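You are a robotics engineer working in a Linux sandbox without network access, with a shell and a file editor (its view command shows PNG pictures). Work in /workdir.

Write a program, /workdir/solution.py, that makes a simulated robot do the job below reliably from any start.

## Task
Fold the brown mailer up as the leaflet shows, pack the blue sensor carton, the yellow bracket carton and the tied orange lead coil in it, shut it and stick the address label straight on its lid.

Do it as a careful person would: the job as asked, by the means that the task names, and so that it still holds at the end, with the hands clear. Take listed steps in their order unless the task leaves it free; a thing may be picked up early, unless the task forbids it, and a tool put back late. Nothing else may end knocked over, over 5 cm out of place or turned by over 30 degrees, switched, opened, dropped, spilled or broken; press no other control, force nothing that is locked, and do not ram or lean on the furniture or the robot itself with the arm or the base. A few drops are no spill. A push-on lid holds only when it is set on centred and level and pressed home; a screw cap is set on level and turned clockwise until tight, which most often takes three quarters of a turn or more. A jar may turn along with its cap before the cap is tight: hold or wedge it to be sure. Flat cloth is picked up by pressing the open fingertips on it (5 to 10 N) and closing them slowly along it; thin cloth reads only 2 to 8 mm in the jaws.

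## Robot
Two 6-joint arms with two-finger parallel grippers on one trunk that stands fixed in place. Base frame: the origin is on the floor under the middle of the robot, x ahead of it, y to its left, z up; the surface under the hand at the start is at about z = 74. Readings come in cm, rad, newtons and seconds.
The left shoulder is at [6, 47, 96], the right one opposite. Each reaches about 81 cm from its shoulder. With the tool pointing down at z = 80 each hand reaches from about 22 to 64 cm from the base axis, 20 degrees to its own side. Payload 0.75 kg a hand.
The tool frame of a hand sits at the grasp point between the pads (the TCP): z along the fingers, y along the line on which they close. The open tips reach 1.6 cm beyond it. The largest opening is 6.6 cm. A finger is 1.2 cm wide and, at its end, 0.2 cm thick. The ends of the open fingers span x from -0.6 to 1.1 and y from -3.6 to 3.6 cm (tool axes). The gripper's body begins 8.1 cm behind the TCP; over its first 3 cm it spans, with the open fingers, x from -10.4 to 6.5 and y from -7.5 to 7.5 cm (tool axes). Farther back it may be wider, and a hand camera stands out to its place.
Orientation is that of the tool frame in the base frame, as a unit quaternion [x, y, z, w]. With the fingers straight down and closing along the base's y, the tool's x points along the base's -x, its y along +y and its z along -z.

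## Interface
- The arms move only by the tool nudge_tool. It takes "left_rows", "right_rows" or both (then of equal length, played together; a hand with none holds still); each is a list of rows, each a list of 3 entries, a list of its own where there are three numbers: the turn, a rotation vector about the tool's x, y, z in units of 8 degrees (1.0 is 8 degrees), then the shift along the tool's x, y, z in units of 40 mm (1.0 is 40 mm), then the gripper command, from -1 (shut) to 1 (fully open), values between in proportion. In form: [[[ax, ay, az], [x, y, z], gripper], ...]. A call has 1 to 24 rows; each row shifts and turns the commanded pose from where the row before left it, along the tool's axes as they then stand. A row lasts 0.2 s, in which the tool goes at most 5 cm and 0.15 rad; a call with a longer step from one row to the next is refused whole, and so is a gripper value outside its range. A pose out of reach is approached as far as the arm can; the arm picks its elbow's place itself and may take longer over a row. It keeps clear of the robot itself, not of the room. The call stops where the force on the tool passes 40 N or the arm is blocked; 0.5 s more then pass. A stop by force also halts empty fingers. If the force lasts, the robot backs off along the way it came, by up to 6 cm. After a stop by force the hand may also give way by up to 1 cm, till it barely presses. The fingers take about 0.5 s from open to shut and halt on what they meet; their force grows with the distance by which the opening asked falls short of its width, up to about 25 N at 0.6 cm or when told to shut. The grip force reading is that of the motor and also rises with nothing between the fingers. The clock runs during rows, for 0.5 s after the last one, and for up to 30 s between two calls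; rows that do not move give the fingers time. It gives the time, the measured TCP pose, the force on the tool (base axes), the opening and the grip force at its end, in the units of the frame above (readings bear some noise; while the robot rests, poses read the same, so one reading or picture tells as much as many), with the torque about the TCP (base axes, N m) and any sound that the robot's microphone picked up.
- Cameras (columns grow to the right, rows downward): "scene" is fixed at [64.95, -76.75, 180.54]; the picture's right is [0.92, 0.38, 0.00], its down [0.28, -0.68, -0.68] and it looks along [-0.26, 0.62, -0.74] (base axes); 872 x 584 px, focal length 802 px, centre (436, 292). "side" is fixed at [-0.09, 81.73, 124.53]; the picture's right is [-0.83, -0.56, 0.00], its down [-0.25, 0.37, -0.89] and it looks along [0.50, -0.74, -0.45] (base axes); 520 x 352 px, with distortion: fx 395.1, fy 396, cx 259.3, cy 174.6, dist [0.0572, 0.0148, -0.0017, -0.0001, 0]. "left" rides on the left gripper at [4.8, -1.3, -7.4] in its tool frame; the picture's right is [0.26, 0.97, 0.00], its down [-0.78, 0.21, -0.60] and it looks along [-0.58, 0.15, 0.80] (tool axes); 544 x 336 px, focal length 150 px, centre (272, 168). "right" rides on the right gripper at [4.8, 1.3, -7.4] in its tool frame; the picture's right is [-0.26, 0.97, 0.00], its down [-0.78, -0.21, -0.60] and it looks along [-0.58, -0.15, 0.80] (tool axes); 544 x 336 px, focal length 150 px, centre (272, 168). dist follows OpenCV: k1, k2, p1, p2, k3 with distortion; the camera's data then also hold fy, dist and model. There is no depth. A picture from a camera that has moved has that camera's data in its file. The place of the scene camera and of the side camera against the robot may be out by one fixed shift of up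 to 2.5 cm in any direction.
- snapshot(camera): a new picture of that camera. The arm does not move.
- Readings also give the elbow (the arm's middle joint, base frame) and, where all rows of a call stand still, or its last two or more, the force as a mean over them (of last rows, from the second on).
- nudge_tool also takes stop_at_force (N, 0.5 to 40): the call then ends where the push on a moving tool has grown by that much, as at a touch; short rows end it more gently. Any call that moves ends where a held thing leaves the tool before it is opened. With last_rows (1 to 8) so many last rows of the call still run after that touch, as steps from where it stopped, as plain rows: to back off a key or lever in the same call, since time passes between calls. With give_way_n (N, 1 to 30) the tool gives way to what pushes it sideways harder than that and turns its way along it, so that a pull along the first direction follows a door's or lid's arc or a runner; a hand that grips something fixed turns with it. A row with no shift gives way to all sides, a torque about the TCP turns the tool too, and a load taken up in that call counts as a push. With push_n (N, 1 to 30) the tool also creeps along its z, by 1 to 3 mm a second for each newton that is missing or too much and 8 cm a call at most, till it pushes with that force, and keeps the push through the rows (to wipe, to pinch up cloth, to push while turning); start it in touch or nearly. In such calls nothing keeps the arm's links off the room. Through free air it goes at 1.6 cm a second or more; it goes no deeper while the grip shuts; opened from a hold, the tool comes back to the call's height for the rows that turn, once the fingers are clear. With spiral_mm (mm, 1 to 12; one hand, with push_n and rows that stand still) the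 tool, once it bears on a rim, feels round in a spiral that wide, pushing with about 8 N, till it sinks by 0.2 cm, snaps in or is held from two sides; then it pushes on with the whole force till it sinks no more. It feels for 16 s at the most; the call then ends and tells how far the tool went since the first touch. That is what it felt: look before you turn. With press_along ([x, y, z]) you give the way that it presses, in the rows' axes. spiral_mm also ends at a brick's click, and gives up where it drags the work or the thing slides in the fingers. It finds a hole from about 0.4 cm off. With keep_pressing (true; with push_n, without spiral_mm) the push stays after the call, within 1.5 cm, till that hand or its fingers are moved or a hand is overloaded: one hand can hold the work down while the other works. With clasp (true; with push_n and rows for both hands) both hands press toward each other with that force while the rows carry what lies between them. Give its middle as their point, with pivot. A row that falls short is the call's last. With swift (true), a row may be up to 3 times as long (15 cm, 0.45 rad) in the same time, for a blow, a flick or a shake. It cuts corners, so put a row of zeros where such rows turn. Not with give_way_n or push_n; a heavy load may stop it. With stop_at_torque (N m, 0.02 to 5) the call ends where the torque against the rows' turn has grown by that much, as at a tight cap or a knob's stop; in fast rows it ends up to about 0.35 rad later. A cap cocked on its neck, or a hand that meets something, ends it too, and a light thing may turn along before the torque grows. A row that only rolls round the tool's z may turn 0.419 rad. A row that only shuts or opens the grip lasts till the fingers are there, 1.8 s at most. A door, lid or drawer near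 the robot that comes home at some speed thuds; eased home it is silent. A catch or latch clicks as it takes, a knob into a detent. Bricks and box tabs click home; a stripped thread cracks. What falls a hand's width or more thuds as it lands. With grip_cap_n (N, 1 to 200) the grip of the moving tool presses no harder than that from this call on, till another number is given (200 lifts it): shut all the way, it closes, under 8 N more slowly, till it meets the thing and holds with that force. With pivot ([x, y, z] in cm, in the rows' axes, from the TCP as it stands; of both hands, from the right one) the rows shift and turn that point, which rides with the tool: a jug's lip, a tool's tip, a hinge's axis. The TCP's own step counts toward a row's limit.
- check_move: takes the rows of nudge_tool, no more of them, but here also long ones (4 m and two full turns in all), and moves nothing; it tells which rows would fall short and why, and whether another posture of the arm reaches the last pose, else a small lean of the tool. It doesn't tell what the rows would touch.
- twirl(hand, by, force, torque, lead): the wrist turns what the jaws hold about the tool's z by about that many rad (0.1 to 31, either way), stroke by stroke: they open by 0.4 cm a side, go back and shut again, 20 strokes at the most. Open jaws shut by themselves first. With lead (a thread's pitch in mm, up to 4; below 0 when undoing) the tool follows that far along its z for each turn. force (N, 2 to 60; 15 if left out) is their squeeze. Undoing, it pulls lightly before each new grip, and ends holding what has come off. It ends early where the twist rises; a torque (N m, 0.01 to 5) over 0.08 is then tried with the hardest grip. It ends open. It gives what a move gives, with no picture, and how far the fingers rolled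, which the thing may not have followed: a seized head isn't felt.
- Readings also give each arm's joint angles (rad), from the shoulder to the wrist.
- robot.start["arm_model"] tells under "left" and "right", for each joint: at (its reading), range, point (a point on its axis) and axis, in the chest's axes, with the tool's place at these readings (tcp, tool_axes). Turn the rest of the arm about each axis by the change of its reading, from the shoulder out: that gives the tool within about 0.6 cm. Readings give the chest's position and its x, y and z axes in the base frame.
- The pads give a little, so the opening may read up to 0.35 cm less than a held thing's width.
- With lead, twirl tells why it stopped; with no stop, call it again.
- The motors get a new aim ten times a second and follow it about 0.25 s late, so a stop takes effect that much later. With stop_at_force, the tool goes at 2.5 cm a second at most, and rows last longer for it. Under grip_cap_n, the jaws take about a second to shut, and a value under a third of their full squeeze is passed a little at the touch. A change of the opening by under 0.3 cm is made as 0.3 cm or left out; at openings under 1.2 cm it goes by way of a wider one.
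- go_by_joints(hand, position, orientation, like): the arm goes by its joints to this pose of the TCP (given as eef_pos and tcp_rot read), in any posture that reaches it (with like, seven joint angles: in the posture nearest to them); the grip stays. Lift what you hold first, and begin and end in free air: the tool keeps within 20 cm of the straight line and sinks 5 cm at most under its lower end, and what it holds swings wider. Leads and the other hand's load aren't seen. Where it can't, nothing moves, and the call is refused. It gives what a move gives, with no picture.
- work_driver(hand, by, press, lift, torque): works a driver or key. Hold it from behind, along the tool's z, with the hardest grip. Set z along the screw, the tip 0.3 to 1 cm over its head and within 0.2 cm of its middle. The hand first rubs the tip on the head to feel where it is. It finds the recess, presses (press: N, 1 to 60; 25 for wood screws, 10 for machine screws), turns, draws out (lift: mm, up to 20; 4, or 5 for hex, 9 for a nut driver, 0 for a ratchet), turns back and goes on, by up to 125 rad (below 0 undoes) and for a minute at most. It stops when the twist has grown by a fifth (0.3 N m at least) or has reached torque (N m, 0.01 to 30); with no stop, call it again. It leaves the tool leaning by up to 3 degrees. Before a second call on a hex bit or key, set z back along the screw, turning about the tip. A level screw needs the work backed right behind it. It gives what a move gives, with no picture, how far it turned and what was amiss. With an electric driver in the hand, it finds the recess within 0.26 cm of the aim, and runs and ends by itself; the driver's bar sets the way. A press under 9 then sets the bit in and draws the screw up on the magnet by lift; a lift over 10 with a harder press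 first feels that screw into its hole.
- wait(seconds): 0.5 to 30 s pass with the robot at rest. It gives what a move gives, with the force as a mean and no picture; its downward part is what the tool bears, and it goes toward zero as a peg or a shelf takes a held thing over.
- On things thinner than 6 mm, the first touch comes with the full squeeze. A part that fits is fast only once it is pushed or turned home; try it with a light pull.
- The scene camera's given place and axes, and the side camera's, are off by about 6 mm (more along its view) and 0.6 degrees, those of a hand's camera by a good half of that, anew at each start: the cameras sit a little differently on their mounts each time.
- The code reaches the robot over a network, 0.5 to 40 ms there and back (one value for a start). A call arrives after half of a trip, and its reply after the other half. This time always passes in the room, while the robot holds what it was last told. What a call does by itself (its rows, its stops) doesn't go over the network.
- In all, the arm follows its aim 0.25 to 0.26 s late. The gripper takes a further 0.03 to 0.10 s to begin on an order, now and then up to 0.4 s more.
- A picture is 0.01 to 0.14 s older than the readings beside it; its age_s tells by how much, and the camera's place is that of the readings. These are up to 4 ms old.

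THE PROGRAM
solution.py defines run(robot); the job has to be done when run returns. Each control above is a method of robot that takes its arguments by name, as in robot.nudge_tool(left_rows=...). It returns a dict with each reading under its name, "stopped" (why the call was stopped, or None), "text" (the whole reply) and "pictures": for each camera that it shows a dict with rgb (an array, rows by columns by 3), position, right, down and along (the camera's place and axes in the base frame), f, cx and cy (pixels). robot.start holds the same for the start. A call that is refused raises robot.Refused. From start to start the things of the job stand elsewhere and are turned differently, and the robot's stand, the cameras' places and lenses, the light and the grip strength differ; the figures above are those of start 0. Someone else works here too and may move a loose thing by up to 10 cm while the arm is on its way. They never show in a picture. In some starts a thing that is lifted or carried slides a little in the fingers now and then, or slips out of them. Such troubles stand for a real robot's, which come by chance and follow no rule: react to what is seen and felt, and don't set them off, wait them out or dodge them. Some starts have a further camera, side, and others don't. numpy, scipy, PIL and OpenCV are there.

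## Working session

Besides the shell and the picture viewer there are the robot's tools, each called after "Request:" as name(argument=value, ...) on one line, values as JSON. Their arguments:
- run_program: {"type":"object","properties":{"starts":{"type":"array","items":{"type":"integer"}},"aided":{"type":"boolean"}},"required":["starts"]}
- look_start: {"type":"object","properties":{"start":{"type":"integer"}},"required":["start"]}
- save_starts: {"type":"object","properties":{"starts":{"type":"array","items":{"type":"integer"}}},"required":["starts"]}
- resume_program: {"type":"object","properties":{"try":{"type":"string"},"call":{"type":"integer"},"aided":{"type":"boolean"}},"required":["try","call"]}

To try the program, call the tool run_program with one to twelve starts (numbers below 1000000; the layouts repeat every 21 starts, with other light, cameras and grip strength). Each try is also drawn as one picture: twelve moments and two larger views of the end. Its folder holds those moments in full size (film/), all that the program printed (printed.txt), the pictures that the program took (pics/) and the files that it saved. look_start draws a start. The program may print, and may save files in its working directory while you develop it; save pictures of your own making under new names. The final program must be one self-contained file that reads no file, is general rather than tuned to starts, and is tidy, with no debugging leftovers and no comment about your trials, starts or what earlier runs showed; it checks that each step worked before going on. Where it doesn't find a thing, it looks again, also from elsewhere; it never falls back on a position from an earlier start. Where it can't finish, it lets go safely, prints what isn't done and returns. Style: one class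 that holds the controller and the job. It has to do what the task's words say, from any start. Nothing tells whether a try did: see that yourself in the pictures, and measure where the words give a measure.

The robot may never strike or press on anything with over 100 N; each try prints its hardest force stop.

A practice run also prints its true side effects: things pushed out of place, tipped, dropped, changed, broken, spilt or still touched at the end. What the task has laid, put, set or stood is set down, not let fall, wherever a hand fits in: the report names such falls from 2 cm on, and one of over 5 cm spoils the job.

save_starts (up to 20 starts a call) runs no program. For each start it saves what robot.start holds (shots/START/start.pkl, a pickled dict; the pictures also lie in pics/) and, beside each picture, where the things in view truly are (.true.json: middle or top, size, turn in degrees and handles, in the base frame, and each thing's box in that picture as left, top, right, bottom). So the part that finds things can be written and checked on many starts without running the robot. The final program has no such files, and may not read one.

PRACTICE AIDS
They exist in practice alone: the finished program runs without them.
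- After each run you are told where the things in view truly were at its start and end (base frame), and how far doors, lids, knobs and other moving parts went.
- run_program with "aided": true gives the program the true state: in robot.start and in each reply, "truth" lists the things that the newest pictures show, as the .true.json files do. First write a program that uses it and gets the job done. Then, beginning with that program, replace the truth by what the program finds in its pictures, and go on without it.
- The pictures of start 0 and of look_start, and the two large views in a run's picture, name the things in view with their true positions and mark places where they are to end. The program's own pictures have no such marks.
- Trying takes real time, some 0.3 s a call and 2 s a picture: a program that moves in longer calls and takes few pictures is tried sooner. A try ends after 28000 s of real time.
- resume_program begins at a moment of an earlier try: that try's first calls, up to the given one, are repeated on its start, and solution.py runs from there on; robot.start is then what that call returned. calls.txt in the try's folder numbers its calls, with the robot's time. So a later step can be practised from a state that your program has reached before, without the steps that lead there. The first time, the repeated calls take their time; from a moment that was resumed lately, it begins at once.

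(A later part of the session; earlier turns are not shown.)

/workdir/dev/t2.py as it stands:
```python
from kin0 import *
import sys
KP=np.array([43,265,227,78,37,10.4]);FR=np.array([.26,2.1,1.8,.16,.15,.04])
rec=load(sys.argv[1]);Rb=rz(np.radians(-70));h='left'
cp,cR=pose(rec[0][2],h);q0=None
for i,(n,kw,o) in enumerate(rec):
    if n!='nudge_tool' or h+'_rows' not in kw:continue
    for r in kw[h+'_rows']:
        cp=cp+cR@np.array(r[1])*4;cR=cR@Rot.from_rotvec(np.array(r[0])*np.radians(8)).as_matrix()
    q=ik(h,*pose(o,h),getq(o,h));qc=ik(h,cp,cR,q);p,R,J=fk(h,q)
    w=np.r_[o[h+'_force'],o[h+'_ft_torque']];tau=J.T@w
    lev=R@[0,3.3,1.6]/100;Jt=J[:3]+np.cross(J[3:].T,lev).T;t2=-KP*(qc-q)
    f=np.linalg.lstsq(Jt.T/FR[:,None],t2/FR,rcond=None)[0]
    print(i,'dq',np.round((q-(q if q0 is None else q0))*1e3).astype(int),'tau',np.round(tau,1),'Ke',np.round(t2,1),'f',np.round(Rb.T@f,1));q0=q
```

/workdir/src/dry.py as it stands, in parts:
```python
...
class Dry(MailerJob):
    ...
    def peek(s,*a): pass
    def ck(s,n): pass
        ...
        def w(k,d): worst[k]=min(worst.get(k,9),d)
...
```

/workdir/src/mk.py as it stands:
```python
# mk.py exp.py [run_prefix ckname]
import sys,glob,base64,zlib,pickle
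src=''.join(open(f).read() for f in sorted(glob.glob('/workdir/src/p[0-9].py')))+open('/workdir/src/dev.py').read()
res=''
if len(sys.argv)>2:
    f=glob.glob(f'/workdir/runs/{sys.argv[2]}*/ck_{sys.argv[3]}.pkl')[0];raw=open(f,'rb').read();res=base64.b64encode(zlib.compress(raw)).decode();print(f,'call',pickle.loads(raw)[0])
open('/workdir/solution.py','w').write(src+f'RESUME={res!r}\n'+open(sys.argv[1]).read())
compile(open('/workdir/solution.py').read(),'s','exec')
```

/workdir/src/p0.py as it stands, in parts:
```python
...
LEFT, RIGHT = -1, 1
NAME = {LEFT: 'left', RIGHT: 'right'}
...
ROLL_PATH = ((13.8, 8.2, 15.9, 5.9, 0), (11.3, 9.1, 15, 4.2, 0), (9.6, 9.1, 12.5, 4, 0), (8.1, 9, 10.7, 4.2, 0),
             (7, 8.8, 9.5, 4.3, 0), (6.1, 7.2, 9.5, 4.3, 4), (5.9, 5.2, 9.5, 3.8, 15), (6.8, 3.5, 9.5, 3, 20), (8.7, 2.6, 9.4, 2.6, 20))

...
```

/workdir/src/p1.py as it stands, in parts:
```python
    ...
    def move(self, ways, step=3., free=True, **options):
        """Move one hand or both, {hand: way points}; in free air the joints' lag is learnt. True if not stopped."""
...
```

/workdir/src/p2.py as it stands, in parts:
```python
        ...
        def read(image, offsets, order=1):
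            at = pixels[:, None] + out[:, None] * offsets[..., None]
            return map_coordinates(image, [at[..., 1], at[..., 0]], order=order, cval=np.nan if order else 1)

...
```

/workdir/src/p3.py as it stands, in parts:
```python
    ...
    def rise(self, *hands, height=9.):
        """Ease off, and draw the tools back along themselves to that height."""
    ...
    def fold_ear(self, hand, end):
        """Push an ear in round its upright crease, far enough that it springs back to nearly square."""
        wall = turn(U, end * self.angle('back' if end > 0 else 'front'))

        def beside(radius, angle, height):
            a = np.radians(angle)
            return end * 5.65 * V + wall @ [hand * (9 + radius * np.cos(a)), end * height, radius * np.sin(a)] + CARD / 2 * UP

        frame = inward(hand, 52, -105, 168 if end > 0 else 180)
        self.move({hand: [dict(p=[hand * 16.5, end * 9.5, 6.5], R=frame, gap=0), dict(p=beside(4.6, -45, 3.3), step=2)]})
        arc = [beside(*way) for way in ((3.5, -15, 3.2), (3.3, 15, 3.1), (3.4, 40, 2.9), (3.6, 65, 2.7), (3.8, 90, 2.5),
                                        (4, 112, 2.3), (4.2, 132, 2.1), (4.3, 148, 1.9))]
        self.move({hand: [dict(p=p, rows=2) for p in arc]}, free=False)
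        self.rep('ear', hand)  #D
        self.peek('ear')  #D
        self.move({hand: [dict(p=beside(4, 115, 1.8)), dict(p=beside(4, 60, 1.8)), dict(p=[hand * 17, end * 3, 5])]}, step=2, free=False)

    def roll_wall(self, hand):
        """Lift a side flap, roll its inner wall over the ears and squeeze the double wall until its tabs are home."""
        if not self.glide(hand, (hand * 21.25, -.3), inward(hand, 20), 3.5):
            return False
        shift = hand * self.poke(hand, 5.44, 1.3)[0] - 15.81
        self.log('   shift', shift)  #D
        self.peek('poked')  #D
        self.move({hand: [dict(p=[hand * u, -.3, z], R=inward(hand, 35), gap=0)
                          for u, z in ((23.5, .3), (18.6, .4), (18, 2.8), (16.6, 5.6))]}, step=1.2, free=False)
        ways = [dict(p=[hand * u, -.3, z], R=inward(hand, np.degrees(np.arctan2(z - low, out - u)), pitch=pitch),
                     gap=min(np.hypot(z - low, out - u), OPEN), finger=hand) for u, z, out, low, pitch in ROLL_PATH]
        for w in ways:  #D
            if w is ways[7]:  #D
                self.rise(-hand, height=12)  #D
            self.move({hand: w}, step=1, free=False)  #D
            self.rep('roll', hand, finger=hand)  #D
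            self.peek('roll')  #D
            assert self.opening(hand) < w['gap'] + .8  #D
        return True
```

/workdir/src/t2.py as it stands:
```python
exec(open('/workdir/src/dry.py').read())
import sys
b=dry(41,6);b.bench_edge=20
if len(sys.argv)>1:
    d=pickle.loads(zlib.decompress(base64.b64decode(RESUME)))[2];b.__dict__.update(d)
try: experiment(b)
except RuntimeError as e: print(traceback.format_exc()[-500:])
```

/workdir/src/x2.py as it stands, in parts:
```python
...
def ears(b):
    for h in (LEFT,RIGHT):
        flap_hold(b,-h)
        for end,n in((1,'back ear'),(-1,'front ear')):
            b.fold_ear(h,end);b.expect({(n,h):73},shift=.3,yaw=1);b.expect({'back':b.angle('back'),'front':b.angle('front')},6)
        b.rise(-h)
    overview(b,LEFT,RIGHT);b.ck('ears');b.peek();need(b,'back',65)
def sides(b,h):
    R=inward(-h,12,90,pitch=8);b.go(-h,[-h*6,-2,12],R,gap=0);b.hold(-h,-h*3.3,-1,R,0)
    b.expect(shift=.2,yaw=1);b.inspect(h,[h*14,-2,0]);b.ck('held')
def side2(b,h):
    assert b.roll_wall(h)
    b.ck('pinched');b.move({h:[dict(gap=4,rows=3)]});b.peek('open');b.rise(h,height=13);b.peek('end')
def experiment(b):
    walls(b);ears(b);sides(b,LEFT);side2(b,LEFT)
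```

```bash
cd /workdir; ./L | grep -v "glide\|land\|lever" | cut -c1-150
```

```text
/workdir/runs/035_start20
  57 t=83 cranked l tip [-10.   14.2   3.6] err [0.1 0.1 0.2] F [5. 4. 1.] gap 0.26 32.6
 #58 pic13 cranked TRUE [39.9, 5.9] -90.0 tilt 1 back=143 bearL=-76 bearR=-14 outerR=-3 innerR=2
 #60 pic14 dwelt TRUE [39.7, 6.0] -90.0 tilt 1 back=143 bearL=-76 bearR=-16 outerR=-4 innerR=2
 look pic15 l ok 165 0.25 [ 40.4   5.9 -92.6] err [-0.  -0.  -0.6] back=85 bearL=-31(-28) bearR=-4(-5) outerR=-0(-4)
 look pic16 r ok 188 0.50 [ 40.3   5.8 -92.6] err [-0.1 -0.1 -0.6] back=86 bearL=-31(-28) bearR=-5(-5) outerR=-0(-4)
== ck back 66 t=123
 #67 pic17  TRUE [40.4, 5.9] -92.0 tilt 1 bearL=-28 bearR=-5 outerR=-4
 look pic18 l ok 153 0.25 [ 40.5   6.  -92.6] err [-0.1 -0.1 -0.6] back=85(84) bearL=-32 bearR=-5(-5)
  86 t=154 pinch l tip [-8.8 -7.8  2.9] err [0.6 0.1 0.1] F [12.  6. -8.] gap 0.21 33.0
 #87 pic19 pinched TRUE [40.2, 6.5] -92.0  back=83 fearL=86 bearR=-5
== ck frontpinch 87 t=154
  97 t=172 cranked l tip [-11.5  -3.3   2.5] err [-0.3  0.2 -0.1] F [-3. -3.  3.] gap 0.47 33.3
 #98 pic20 cranked TRUE [42.1, 6.8] -94.0 tilt 1 fearL=-43 bearL=-29 fearR=-26 bearR=-5 outerR=-5 ridgeR=2 innerR=2
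 #100 pic21 dwelt TRUE [42.1, 6.7] -94.0 tilt 3 fearL=-47 bearL=-29 outerL=3 fearR=-37 bearR=-5 outerR=-11 ridgeR=4 innerR=5
 look pic22 l ok 237 0.25 [ 41.5   6.8 -93.2] err [-0.1 -0.1 -0.2] front=89 back=85 bearL=-32 fearR=-18(-19) bearR=-5(-5)
 look pic23 r ok 291 0.50 [ 41.5   6.8 -93. ] err [-0.1 -0.1 -0. ] front=89 back=84 bearL=-32 fearR=-19(-19) bearR=-5(-5)
== ck front 106 t=210
 #107 pic24  TRUE [41.6, 6.9] -93.0 tilt 1 fearL=-3 fearR=-19 bearR=-5
  114 t=225 ear l tip [-5.4  3.4  2. ] err [ 0.  -0.2 -0.3] F [-2. -3.  2.] gap 0.0 23.2
 #115 pic25 ear TRUE [41.5, 6.8] -92.0 tilt 1 back=82 fearL=-3 bearL=-38 bearR=-5 outerR=-2
  118 t=233 ear l tip [-5.5 -3.1  1.8] err [-0.1  0.3 -0.2] F [-0.  2.  1.] gap 0.0 22.9
 #119 pic26 ear TRUE [41.5, 6.8] -92.0 tilt 1 front=82 fearL=150 bearL=-38 fearR=-19 bearR=-5 outerR=-2
  127 t=251 ear r tip [7.2 5.8 2.1] err [ 1.8  2.2 -0.1] F [12. -2.  5.] gap 0.0 25.6
 #128 pic27 ear TRUE [40.7, 6.9] -95.0 tilt 4 back=101 fearL=75 bearL=-38 outerL=4 bearR=30 outerR=-7 wingR=-2
  131 t=259 ear r tip [ 5.2 -3.5  2. ] err [-0.2 -0.1 -0.1] F [ 3. -2.  2.] gap 0.0 25.7
 #132 pic28 ear TRUE [38.9, 6.9] -100.0 tilt 1 front=82 back=84 fearL=75 fearR=-19 bearR=14 outerR=-2
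 look pic29 l ok 177 0.25 [ 39.1   6.7 -99.8] err [ 0.2 -0.1  0.2] front=81 back=85 fearL=91(75) bearL=73 fearR=60 bearR=58(14)
 look pic30 r ok 174 0.50 [  39.     6.8 -100. ] err [ 0.1 -0.  -0. ] front=81 back=85 fearL=83(75) bearL=61 fearR=60 bearR=58(14)
== ck ears 137 t=266
 #138 pic31  TRUE [38.9, 6.8] -100.0 tilt 1 fearL=75 bearR=14 outerR=-3
 look pic32 l ok 128 0.25 [  39.     6.7 -100.1] err [ 0.1 -0.1 -0.1] front=81(82) back=85(83) fearL=84(75) bearL=62 fearR=60(-19) bearR=58(14)
== ck held 146 t=280
   shift 0.15069779983221743
 #157 pic33 poked TRUE [38.8, 6.7] -100.0  front=82 back=83 innerL=24 fearR=-19 bearR=14
  159 t=298 roll l tip [-14.4  -0.1   8. ] err [-0.5  0.1 -0.2] F [-2.  2.  2.] gap 3.07 0.1
 #160 pic34 roll TRUE [38.9, 6.5] -100.0  front=82 back=83 fearL=75 outerL=32 ridgeL=10 innerL=46 fearR=-19 bearR=14
  161 t=300 roll l tip [-11.8   0.1   9.1] err [-0.5  0.4  0. ] F [-2. -3.  3.] gap 6.14 0.0
 #162 pic35 roll TRUE [38.9, 6.5] -100.0  front=80 back=83 fearL=78 outerL=48 ridgeL=11 innerL=48 fearR=-19 bearR=14
  163 t=301 roll l tip [-9.8 -0.1  9.1] err [-0.2  0.2  0. ] F [-2. -4.  2.] gap 5.82 0.3
 #164 pic36 roll TRUE [38.9, 6.5] -100.0  front=80 back=83 fearL=82 bearL=-38 outerL=60 ridgeL=11 innerL=50 fearR=-19
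  165 t=302 roll l tip [-8.3 -0.1  9. ] err [-0.2  0.2  0. ] F [-1. -5.  3.] gap 5.43 0.2
 #166 pic37 roll TRUE [38.9, 6.5] -100.0  front=80 back=83 fearL=84 bearL=-38 outerL=68 ridgeL=12 innerL=53 fearR=-19
  167 t=304 roll l tip [-7.2  0.1  8.9] err [-0.2  0.3  0.1] F [-2. -2. -1.] gap 5.17 0.6
 #168 pic38 roll TRUE [38.9, 6.5] -100.0  front=80 back=82 fearL=86 bearL=-38 outerL=77 ridgeL=10 innerL=49 fearR=-19
  169 t=306 roll l tip [-6.2  0.2  7.6] err [-0.1  0.5  0.4] F [0. 1. 0.] gap 4.42 0.7
 #170 pic39 roll TRUE [38.9, 6.5] -100.0  front=80 back=81 fearL=87 bearL=-41 outerL=81 ridgeL=14 innerL=67 fearR=-19
  171 t=307 roll l tip [-6.1  0.1  5.5] err [-0.2  0.4  0.3] F [2. 4. 1.] gap 3.85 0.9
 #172 pic40 roll TRUE [38.9, 6.5] -100.0  front=80 back=81 fearL=88 bearL=-41 outerL=81 ridgeL=12 innerL=106 fearR=-19
  174 t=310 roll l tip [-5.8  0.6  5.3] err [0.8 0.8 1.7] F [-3. -5. 18.] gap 3.15 24.8
 #175 pic41 roll TRUE [39.2, 6.4] -101.0  front=81 back=81 fearL=94 bearL=-43 outerL=86 innerL=120
  176 t=311 roll l tip [-7.1  0.6  4.2] err [1.1 0.9 1.6] F [ 1. -3. 15.] gap 1.46 21.5
 #177 pic42 roll TRUE [39.3, 6.4] -101.0 tilt 1 front=84 back=78 fearL=90 bearL=-46 outerL=90 ridgeL=25 innerL=134
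== ck pinched 177 t=311
 #179 pic43 open TRUE [39.2, 8.5] -100.0 tilt 1 front=84 back=79 fearL=89 bearL=-49 outerL=89 ridgeL=19 innerL=127 fearR=-19
 #181 pic44 end TRUE [34.9, 10.3] -100.0 tilt 20 front=84 fearL=89 bearL=-43 outerL=88 ridgeL=17 innerL=123 fearR=-19 bearR=13 outerR=-5
end t=314 calls 181
```

```bash
cd /workdir/src; python3 - <<'E'
s=open('p3.py').read()
s=s.replace("[dict(p=[hand * 16.5, end * 9.5, 6.5], R=frame, gap=0), dict(p=beside(4.6, -45, 3.3), step=2)]","[dict(p=[hand * 16.5, end * 11.5, 7.5], R=frame, gap=0), dict(p=beside(6.8, -55, 3), step=2)]")
s=s.replace("((3.5, -15, 3.2),","((4.3, -42, 3), (3.5, -15, 3.2),")
open('p3.py','w').write(s)
s=open('x2.py').read()
s=s[:s.index('def experiment')]+"def experiment(b):\n    ears(b);sides(b,LEFT);side2(b,LEFT)\n"
s=s.replace("b.ck('pinched');b.move({h:[dict(gap=4,rows=3)]});b.peek('open');b.rise(h,height=13);b.peek('end')","b.ck('pinched')")
open('x2.py','w').write(s)
s=open('p0.py').read()
s=s.replace("(5.9, 5.2, 9.5, 3.8, 15), (6.8, 3.5, 9.5, 3, 20), (8.7, 2.6, 9.4, 2.6, 20))","(5.6, 5.4, 9.6, 4, 15), (5.6, 4.4, 10, 3.6, 20), (5.9, 3.4, 10, 3, 20), (6.6, 2.6, 9.9, 2.5, 20), (8.7, 2.4, 9.4, 2.4, 20))")
open('p0.py','w').write(s)
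s=open('p3.py').read()
s=s.replace("self.peek('roll')  #D","self.peek('roll', NAME[hand] if w['p'][2] < 7 else 'scene')  #D")
open('p3.py','w').write(s)
E
python3 mk.py x2.py 035 front; python3 t2.py r
```

```text
/workdir/runs/035_start20/ck_front.pkl call 106
fold_ear:691<ears:794<experiment:804 {'l rail fearL': 0.3}
roll_wall:710<side2:801<experiment:804 {'l d405 lid': 0.6, 'l d405 tuck': 0.6}
```

Request:
resume_program(try="035_start20", call=106, aided=true)

```text
start 20: the program ran to its end; ended at 310 s after 72 calls; force stops 0; side effects: none; picture: runs/036_start20/film.png
truly, at the start (base frame, cm): brown mailer middle [31.3, 0.2, 74.1], turned -87.0 degrees; blue sensor carton middle [35.0, 38.4, 74.9], turned -115.0 degrees; brown mailer inside top [31.7, 0.3, 74.3], turned -87.0 degrees; yellow bracket carton middle [44.7, 23.5, 74.9], turned 130.0 degrees; tied orange lead coil middle [64.7, 34.0, 74.8], turned -112.0 degrees; address label middle [27.2, -33.1, 81.5], turned -118.0 degrees; brown mailer back wall middle [39.8, 0.7, 74.1], turned to -0.0 degrees (shut 90.0, open 0.0); brown mailer right back ear middle [40.3, -10.8, 74.1], turned to 0.0 degrees (shut 90.0, open 0.0); brown mailer right outer wall middle [32.0, -12.0, 74.1], turned to -0.0 degrees (shut 90.0, open 0.0); brown mailer right wall top middle [32.2, -15.2, 74.1], turned to 0.0 degrees (shut 90.0, open 0.0); brown mailer front wall middle [22.8, -0.2, 74.1], turned to 0.0 degrees (shut 90.0, open 0.0); brown mailer right front ear middle [23.5, -11.7, 74.1], turned to -0.0 degrees (shut 90.0, open 0.0); brown mailer lid middle [48.2, 1.2, 74.1], turned to -0.0 degrees (shut 90.0, open 0.0); brown mailer right inner wall middle [32.3, -18.4, 74.1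], turned to 0.0 degrees (shut 90.0, open 0.0); brown mailer right lid wing middle [48.9, -9.1, 74.1], turned to 0.0 degrees (shut 90.0, open 0.0); brown mailer left back ear middle [39.0, 12.2, 74.1], turned to 0.0 degrees (shut 90.0, open 0.0)
truly, at the end (base frame, cm): brown mailer middle [41.9, 6.2, 74.2], turned -76.0 degrees; blue sensor carton middle [35.0, 38.4, 74.9], turned -115.0 degrees; brown mailer inside top [42.3, 6.3, 74.3], turned -76.0 degrees; yellow bracket carton middle [51.6, 23.0, 74.9], turned 124.0 degrees; tied orange lead coil middle [64.7, 34.0, 74.8], turned -112.0 degrees; address label middle [27.2, -33.1, 81.5], turned -118.0 degrees; brown mailer left outer wall middle [38.9, 18.1, 74.2], turned to 0.2 degrees (shut 90.0, open 0.0); brown mailer left front ear middle [33.5, 15.9, 76.9], turned to -2.6 degrees (shut 90.0, open 0.0); brown mailer left wall top middle [38.1, 21.2, 74.2], turned to -0.1 degrees (shut 90.0, open 0.0); brown mailer left back ear middle [44.7, 18.8, 76.9], turned to 5.0 degrees (shut 90.0, open 0.0); brown mailer left inner wall middle [37.3, 24.3, 74.2], turned to 0.0 degrees (shut 90.0, open 0.0); brown mailer left lid wing middle [46.4, 18.1, 85.4], turned to -1.4 degrees (shut 90.0, open 0.0); brown mailer front wall middle [36.4, 4.8, 77.0], turned to 89.8 degrees (shut 90.0, open 0.0); brown mailer right lid wing middle [51.5, -2.0, 85.4], turned to -1.2 degrees (shut 90.0, open 0.0); brown mailer back wall middle [47.7, 7.7, 77.0], turned to 82.6 degrees (shut 90.0, open 0.0); brown mailer lid middle [48.9, 8.0, 85.3], turned to -1.0 degrees (shut 90.0, open 0.0)
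truly, parts that move: brown mailer back wall turns from 90 (shut) to 0 (open) degrees: -0 at the start, -0 to 143.4 on the way, 82.6 at the end; brown mailer right back ear turns from 90 (shut) to 0 (open) degrees: 0 at the start, -16.3 to 30.7 on the way, 17.7 at the end; brown mailer right outer wall turns from 90 (shut) to 0 (open) degrees: -0 at the start, -10.8 to 3.9 on the way, 0 at the end; brown mailer right wall top turns from 90 (shut) to 0 (open) degrees: 0 at the start, -0.3 to 3.5 on the way, 0.9 at the end; brown mailer front wall turns from 90 (shut) to 0 (open) degrees: 0 at the start, 0 to 115.6 on the way, 89.8 at the end; brown mailer right front ear turns from 90 (shut) to 0 (open) degrees: -0 at the start, -36.6 to 2.5 on the way, 2.5 at the end; brown mailer lid turns from 90 (shut) to 0 (open) degrees: -0 at the start, -1.1 to -0 on the way, -1 at the end; brown mailer right inner wall turns from 90 (shut) to 0 (open) degrees: 0 at the start, 0 to 4.6 on the way, 0.6 at the end
```

```bash
cd /workdir; ./L | grep -v "glide\|land\|lever" | cut -c1-150| sed '/poked/,$s/[fb]earR=[0-9]* *//g'; python3 sheet.py last left 2 1 - 165 300
```

```text
/workdir/runs/036_start20
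  113 t=225 ear l tip [-9.   6.8  3. ] err [-3.6  3.1  0.7] F [-7.  0.  4.] gap 0.0 23.2
 #114 pic24 ear TRUE [41.2, 6.6] -91.0 tilt 4 bearL=25 outerL=-2 fearR=-19 bearR=-5 outerR=4
  117 t=234 ear l tip [-5.4 -3.3  2. ] err [-0.   0.1 -0.1] F [-0.  1.  2.] gap 0.0 22.9
 #118 pic25 ear TRUE [39.0, 6.1] -84.0  back=84 fearL=-3 bearL=5 fearR=-19 bearR=-5
  126 t=252 ear r tip [7.6 7.5 3.3] err [2.2 3.8 1. ] F [18. -0. 11.] gap 0.0 25.4
 #127 pic26 ear TRUE [39.3, 6.5] -83.0 tilt 1 back=81 bearL=5 bearR=31 outerR=-2
  130 t=260 ear r tip [ 4.9 -3.9  2. ] err [-0.4 -0.5 -0. ] F [ 3. -3.  2.] gap 0.0 25.3
 #131 pic27 ear TRUE [41.6, 6.4] -77.0  front=116 back=83 bearL=5 fearR=2 bearR=18
 look pic28 l BAD 213 0.50 [ 39.7   6.  -76.4] err [-2.3 -0.5 -0.4] front=113 back=73 fearL=81 bearL=-20(5) fearR=73(2) bearR=79
 look pic29 r ok 280 0.25 [ 42.    6.4 -76.4] err [-0.  -0.1 -0.4] front=73 back=83 fearL=68 bearL=63(5) fearR=73(2) bearR=14
== ck ears 136 t=268
 #137 pic30  TRUE [42.0, 6.5] -76.0  bearL=5 fearR=2
 look pic31 l ok 126 0.25 [ 42.    6.3 -76.2] err [-0.1 -0.2 -0.2] front=73(90) back=83(83) fearL=67 fearR=75(2) bearR=15(18)
== ck held 145 t=281
   shift 0.16321446035648002
 #154 pic32 poked TRUE [42.0, 6.4] -76.0  front=90 back=83 fearL=-3 
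  156 t=297 roll l tip [-14.   -0.1   8. ] err [-0.2  0.2 -0.2] F [1. 1. 1.] gap 3.09 0.1
 #157 pic33 roll TRUE [42.0, 6.4] -76.0  front=90 back=83 fearL=-3 bearL=5 
  158 t=298 roll l tip [-11.5  -0.    9. ] err [-0.3  0.3 -0.1] F [-2. -2.  2.] gap 6.16 0.0
 #159 pic34 roll TRUE [42.0, 6.4] -76.0  front=90 back=83 fearL=-3 bearL=5 
  160 t=300 roll l tip [-9.8  0.   8.8] err [-0.2  0.3 -0.2] F [-2. -1.  3.] gap 5.85 0.1
 #161 pic35 roll TRUE [42.0, 6.4] -76.0  front=90 back=83 fearL=-3 bearL=5 
  162 t=300 roll l tip [-8.2 -0.1  8.8] err [-0.1  0.2 -0.2] F [-2. -2.  3.] gap 5.56 0.0
 #163 pic36 roll TRUE [42.0, 6.4] -76.0  front=90 back=83 fearL=-3 bearL=5 
  164 t=301 roll l tip [-7.1  0.   8.5] err [-0.2  0.3 -0.3] F [-1. -3.  2.] gap 5.25 0.1
 #165 pic37 roll TRUE [42.0, 6.4] -76.0  front=90 back=83 fearL=-3 bearL=5 
  166 t=302 roll l tip [-6.3 -0.4  7. ] err [-0.2 -0.1 -0.2] F [-0. -1. -2.] gap 4.45 0.0
 #167 pic38 roll TRUE [42.0, 6.4] -76.0  front=90 back=83 fearL=-3 bearL=5 
  168 t=304 roll l tip [-5.9 -0.4  4.8] err [-0.2 -0.1 -0.6] F [-3. -2.  2.] gap 4.13 0.0
 #169 pic39 roll TRUE [42.0, 6.4] -76.0  front=90 back=83 fearL=-3 bearL=5 
  171 t=307 roll l tip [-6.  -0.4  3.9] err [-0.4 -0.1 -0.5] F [-4. -1.  2.] gap 4.45 0.0
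 #172 pic40 roll TRUE [41.9, 6.2] -76.0  front=90 back=83 fearL=-3 bearL=5
  173 t=308 roll l tip [-6.3 -0.5  2.7] err [-0.4 -0.2 -0.6] F [-4. -1.  1.] gap 4.13 0.1
 #174 pic41 roll TRUE [41.9, 6.2] -76.0  front=90 back=83 fearL=-3 bearL=5
  175 t=309 roll l tip [-7.  -0.5  2. ] err [-0.4 -0.1 -0.6] F [-3. -2.  1.] gap 3.33 0.0
 #176 pic42 roll TRUE [41.9, 6.2] -76.0  front=90 back=83 fearL=-3 bearL=5
  177 t=310 roll l tip [-8.9 -0.5  2.1] err [-0.3 -0.2 -0.2] F [ 4.  3. -3.] gap 0.78 0.0
 #178 pic43 roll TRUE [41.9, 6.2] -76.0  front=90 back=83 fearL=-3 bearL=5
== ck pinched 178 t=310
end t=310 calls 178
/workdir/runs/036_start20 7
```

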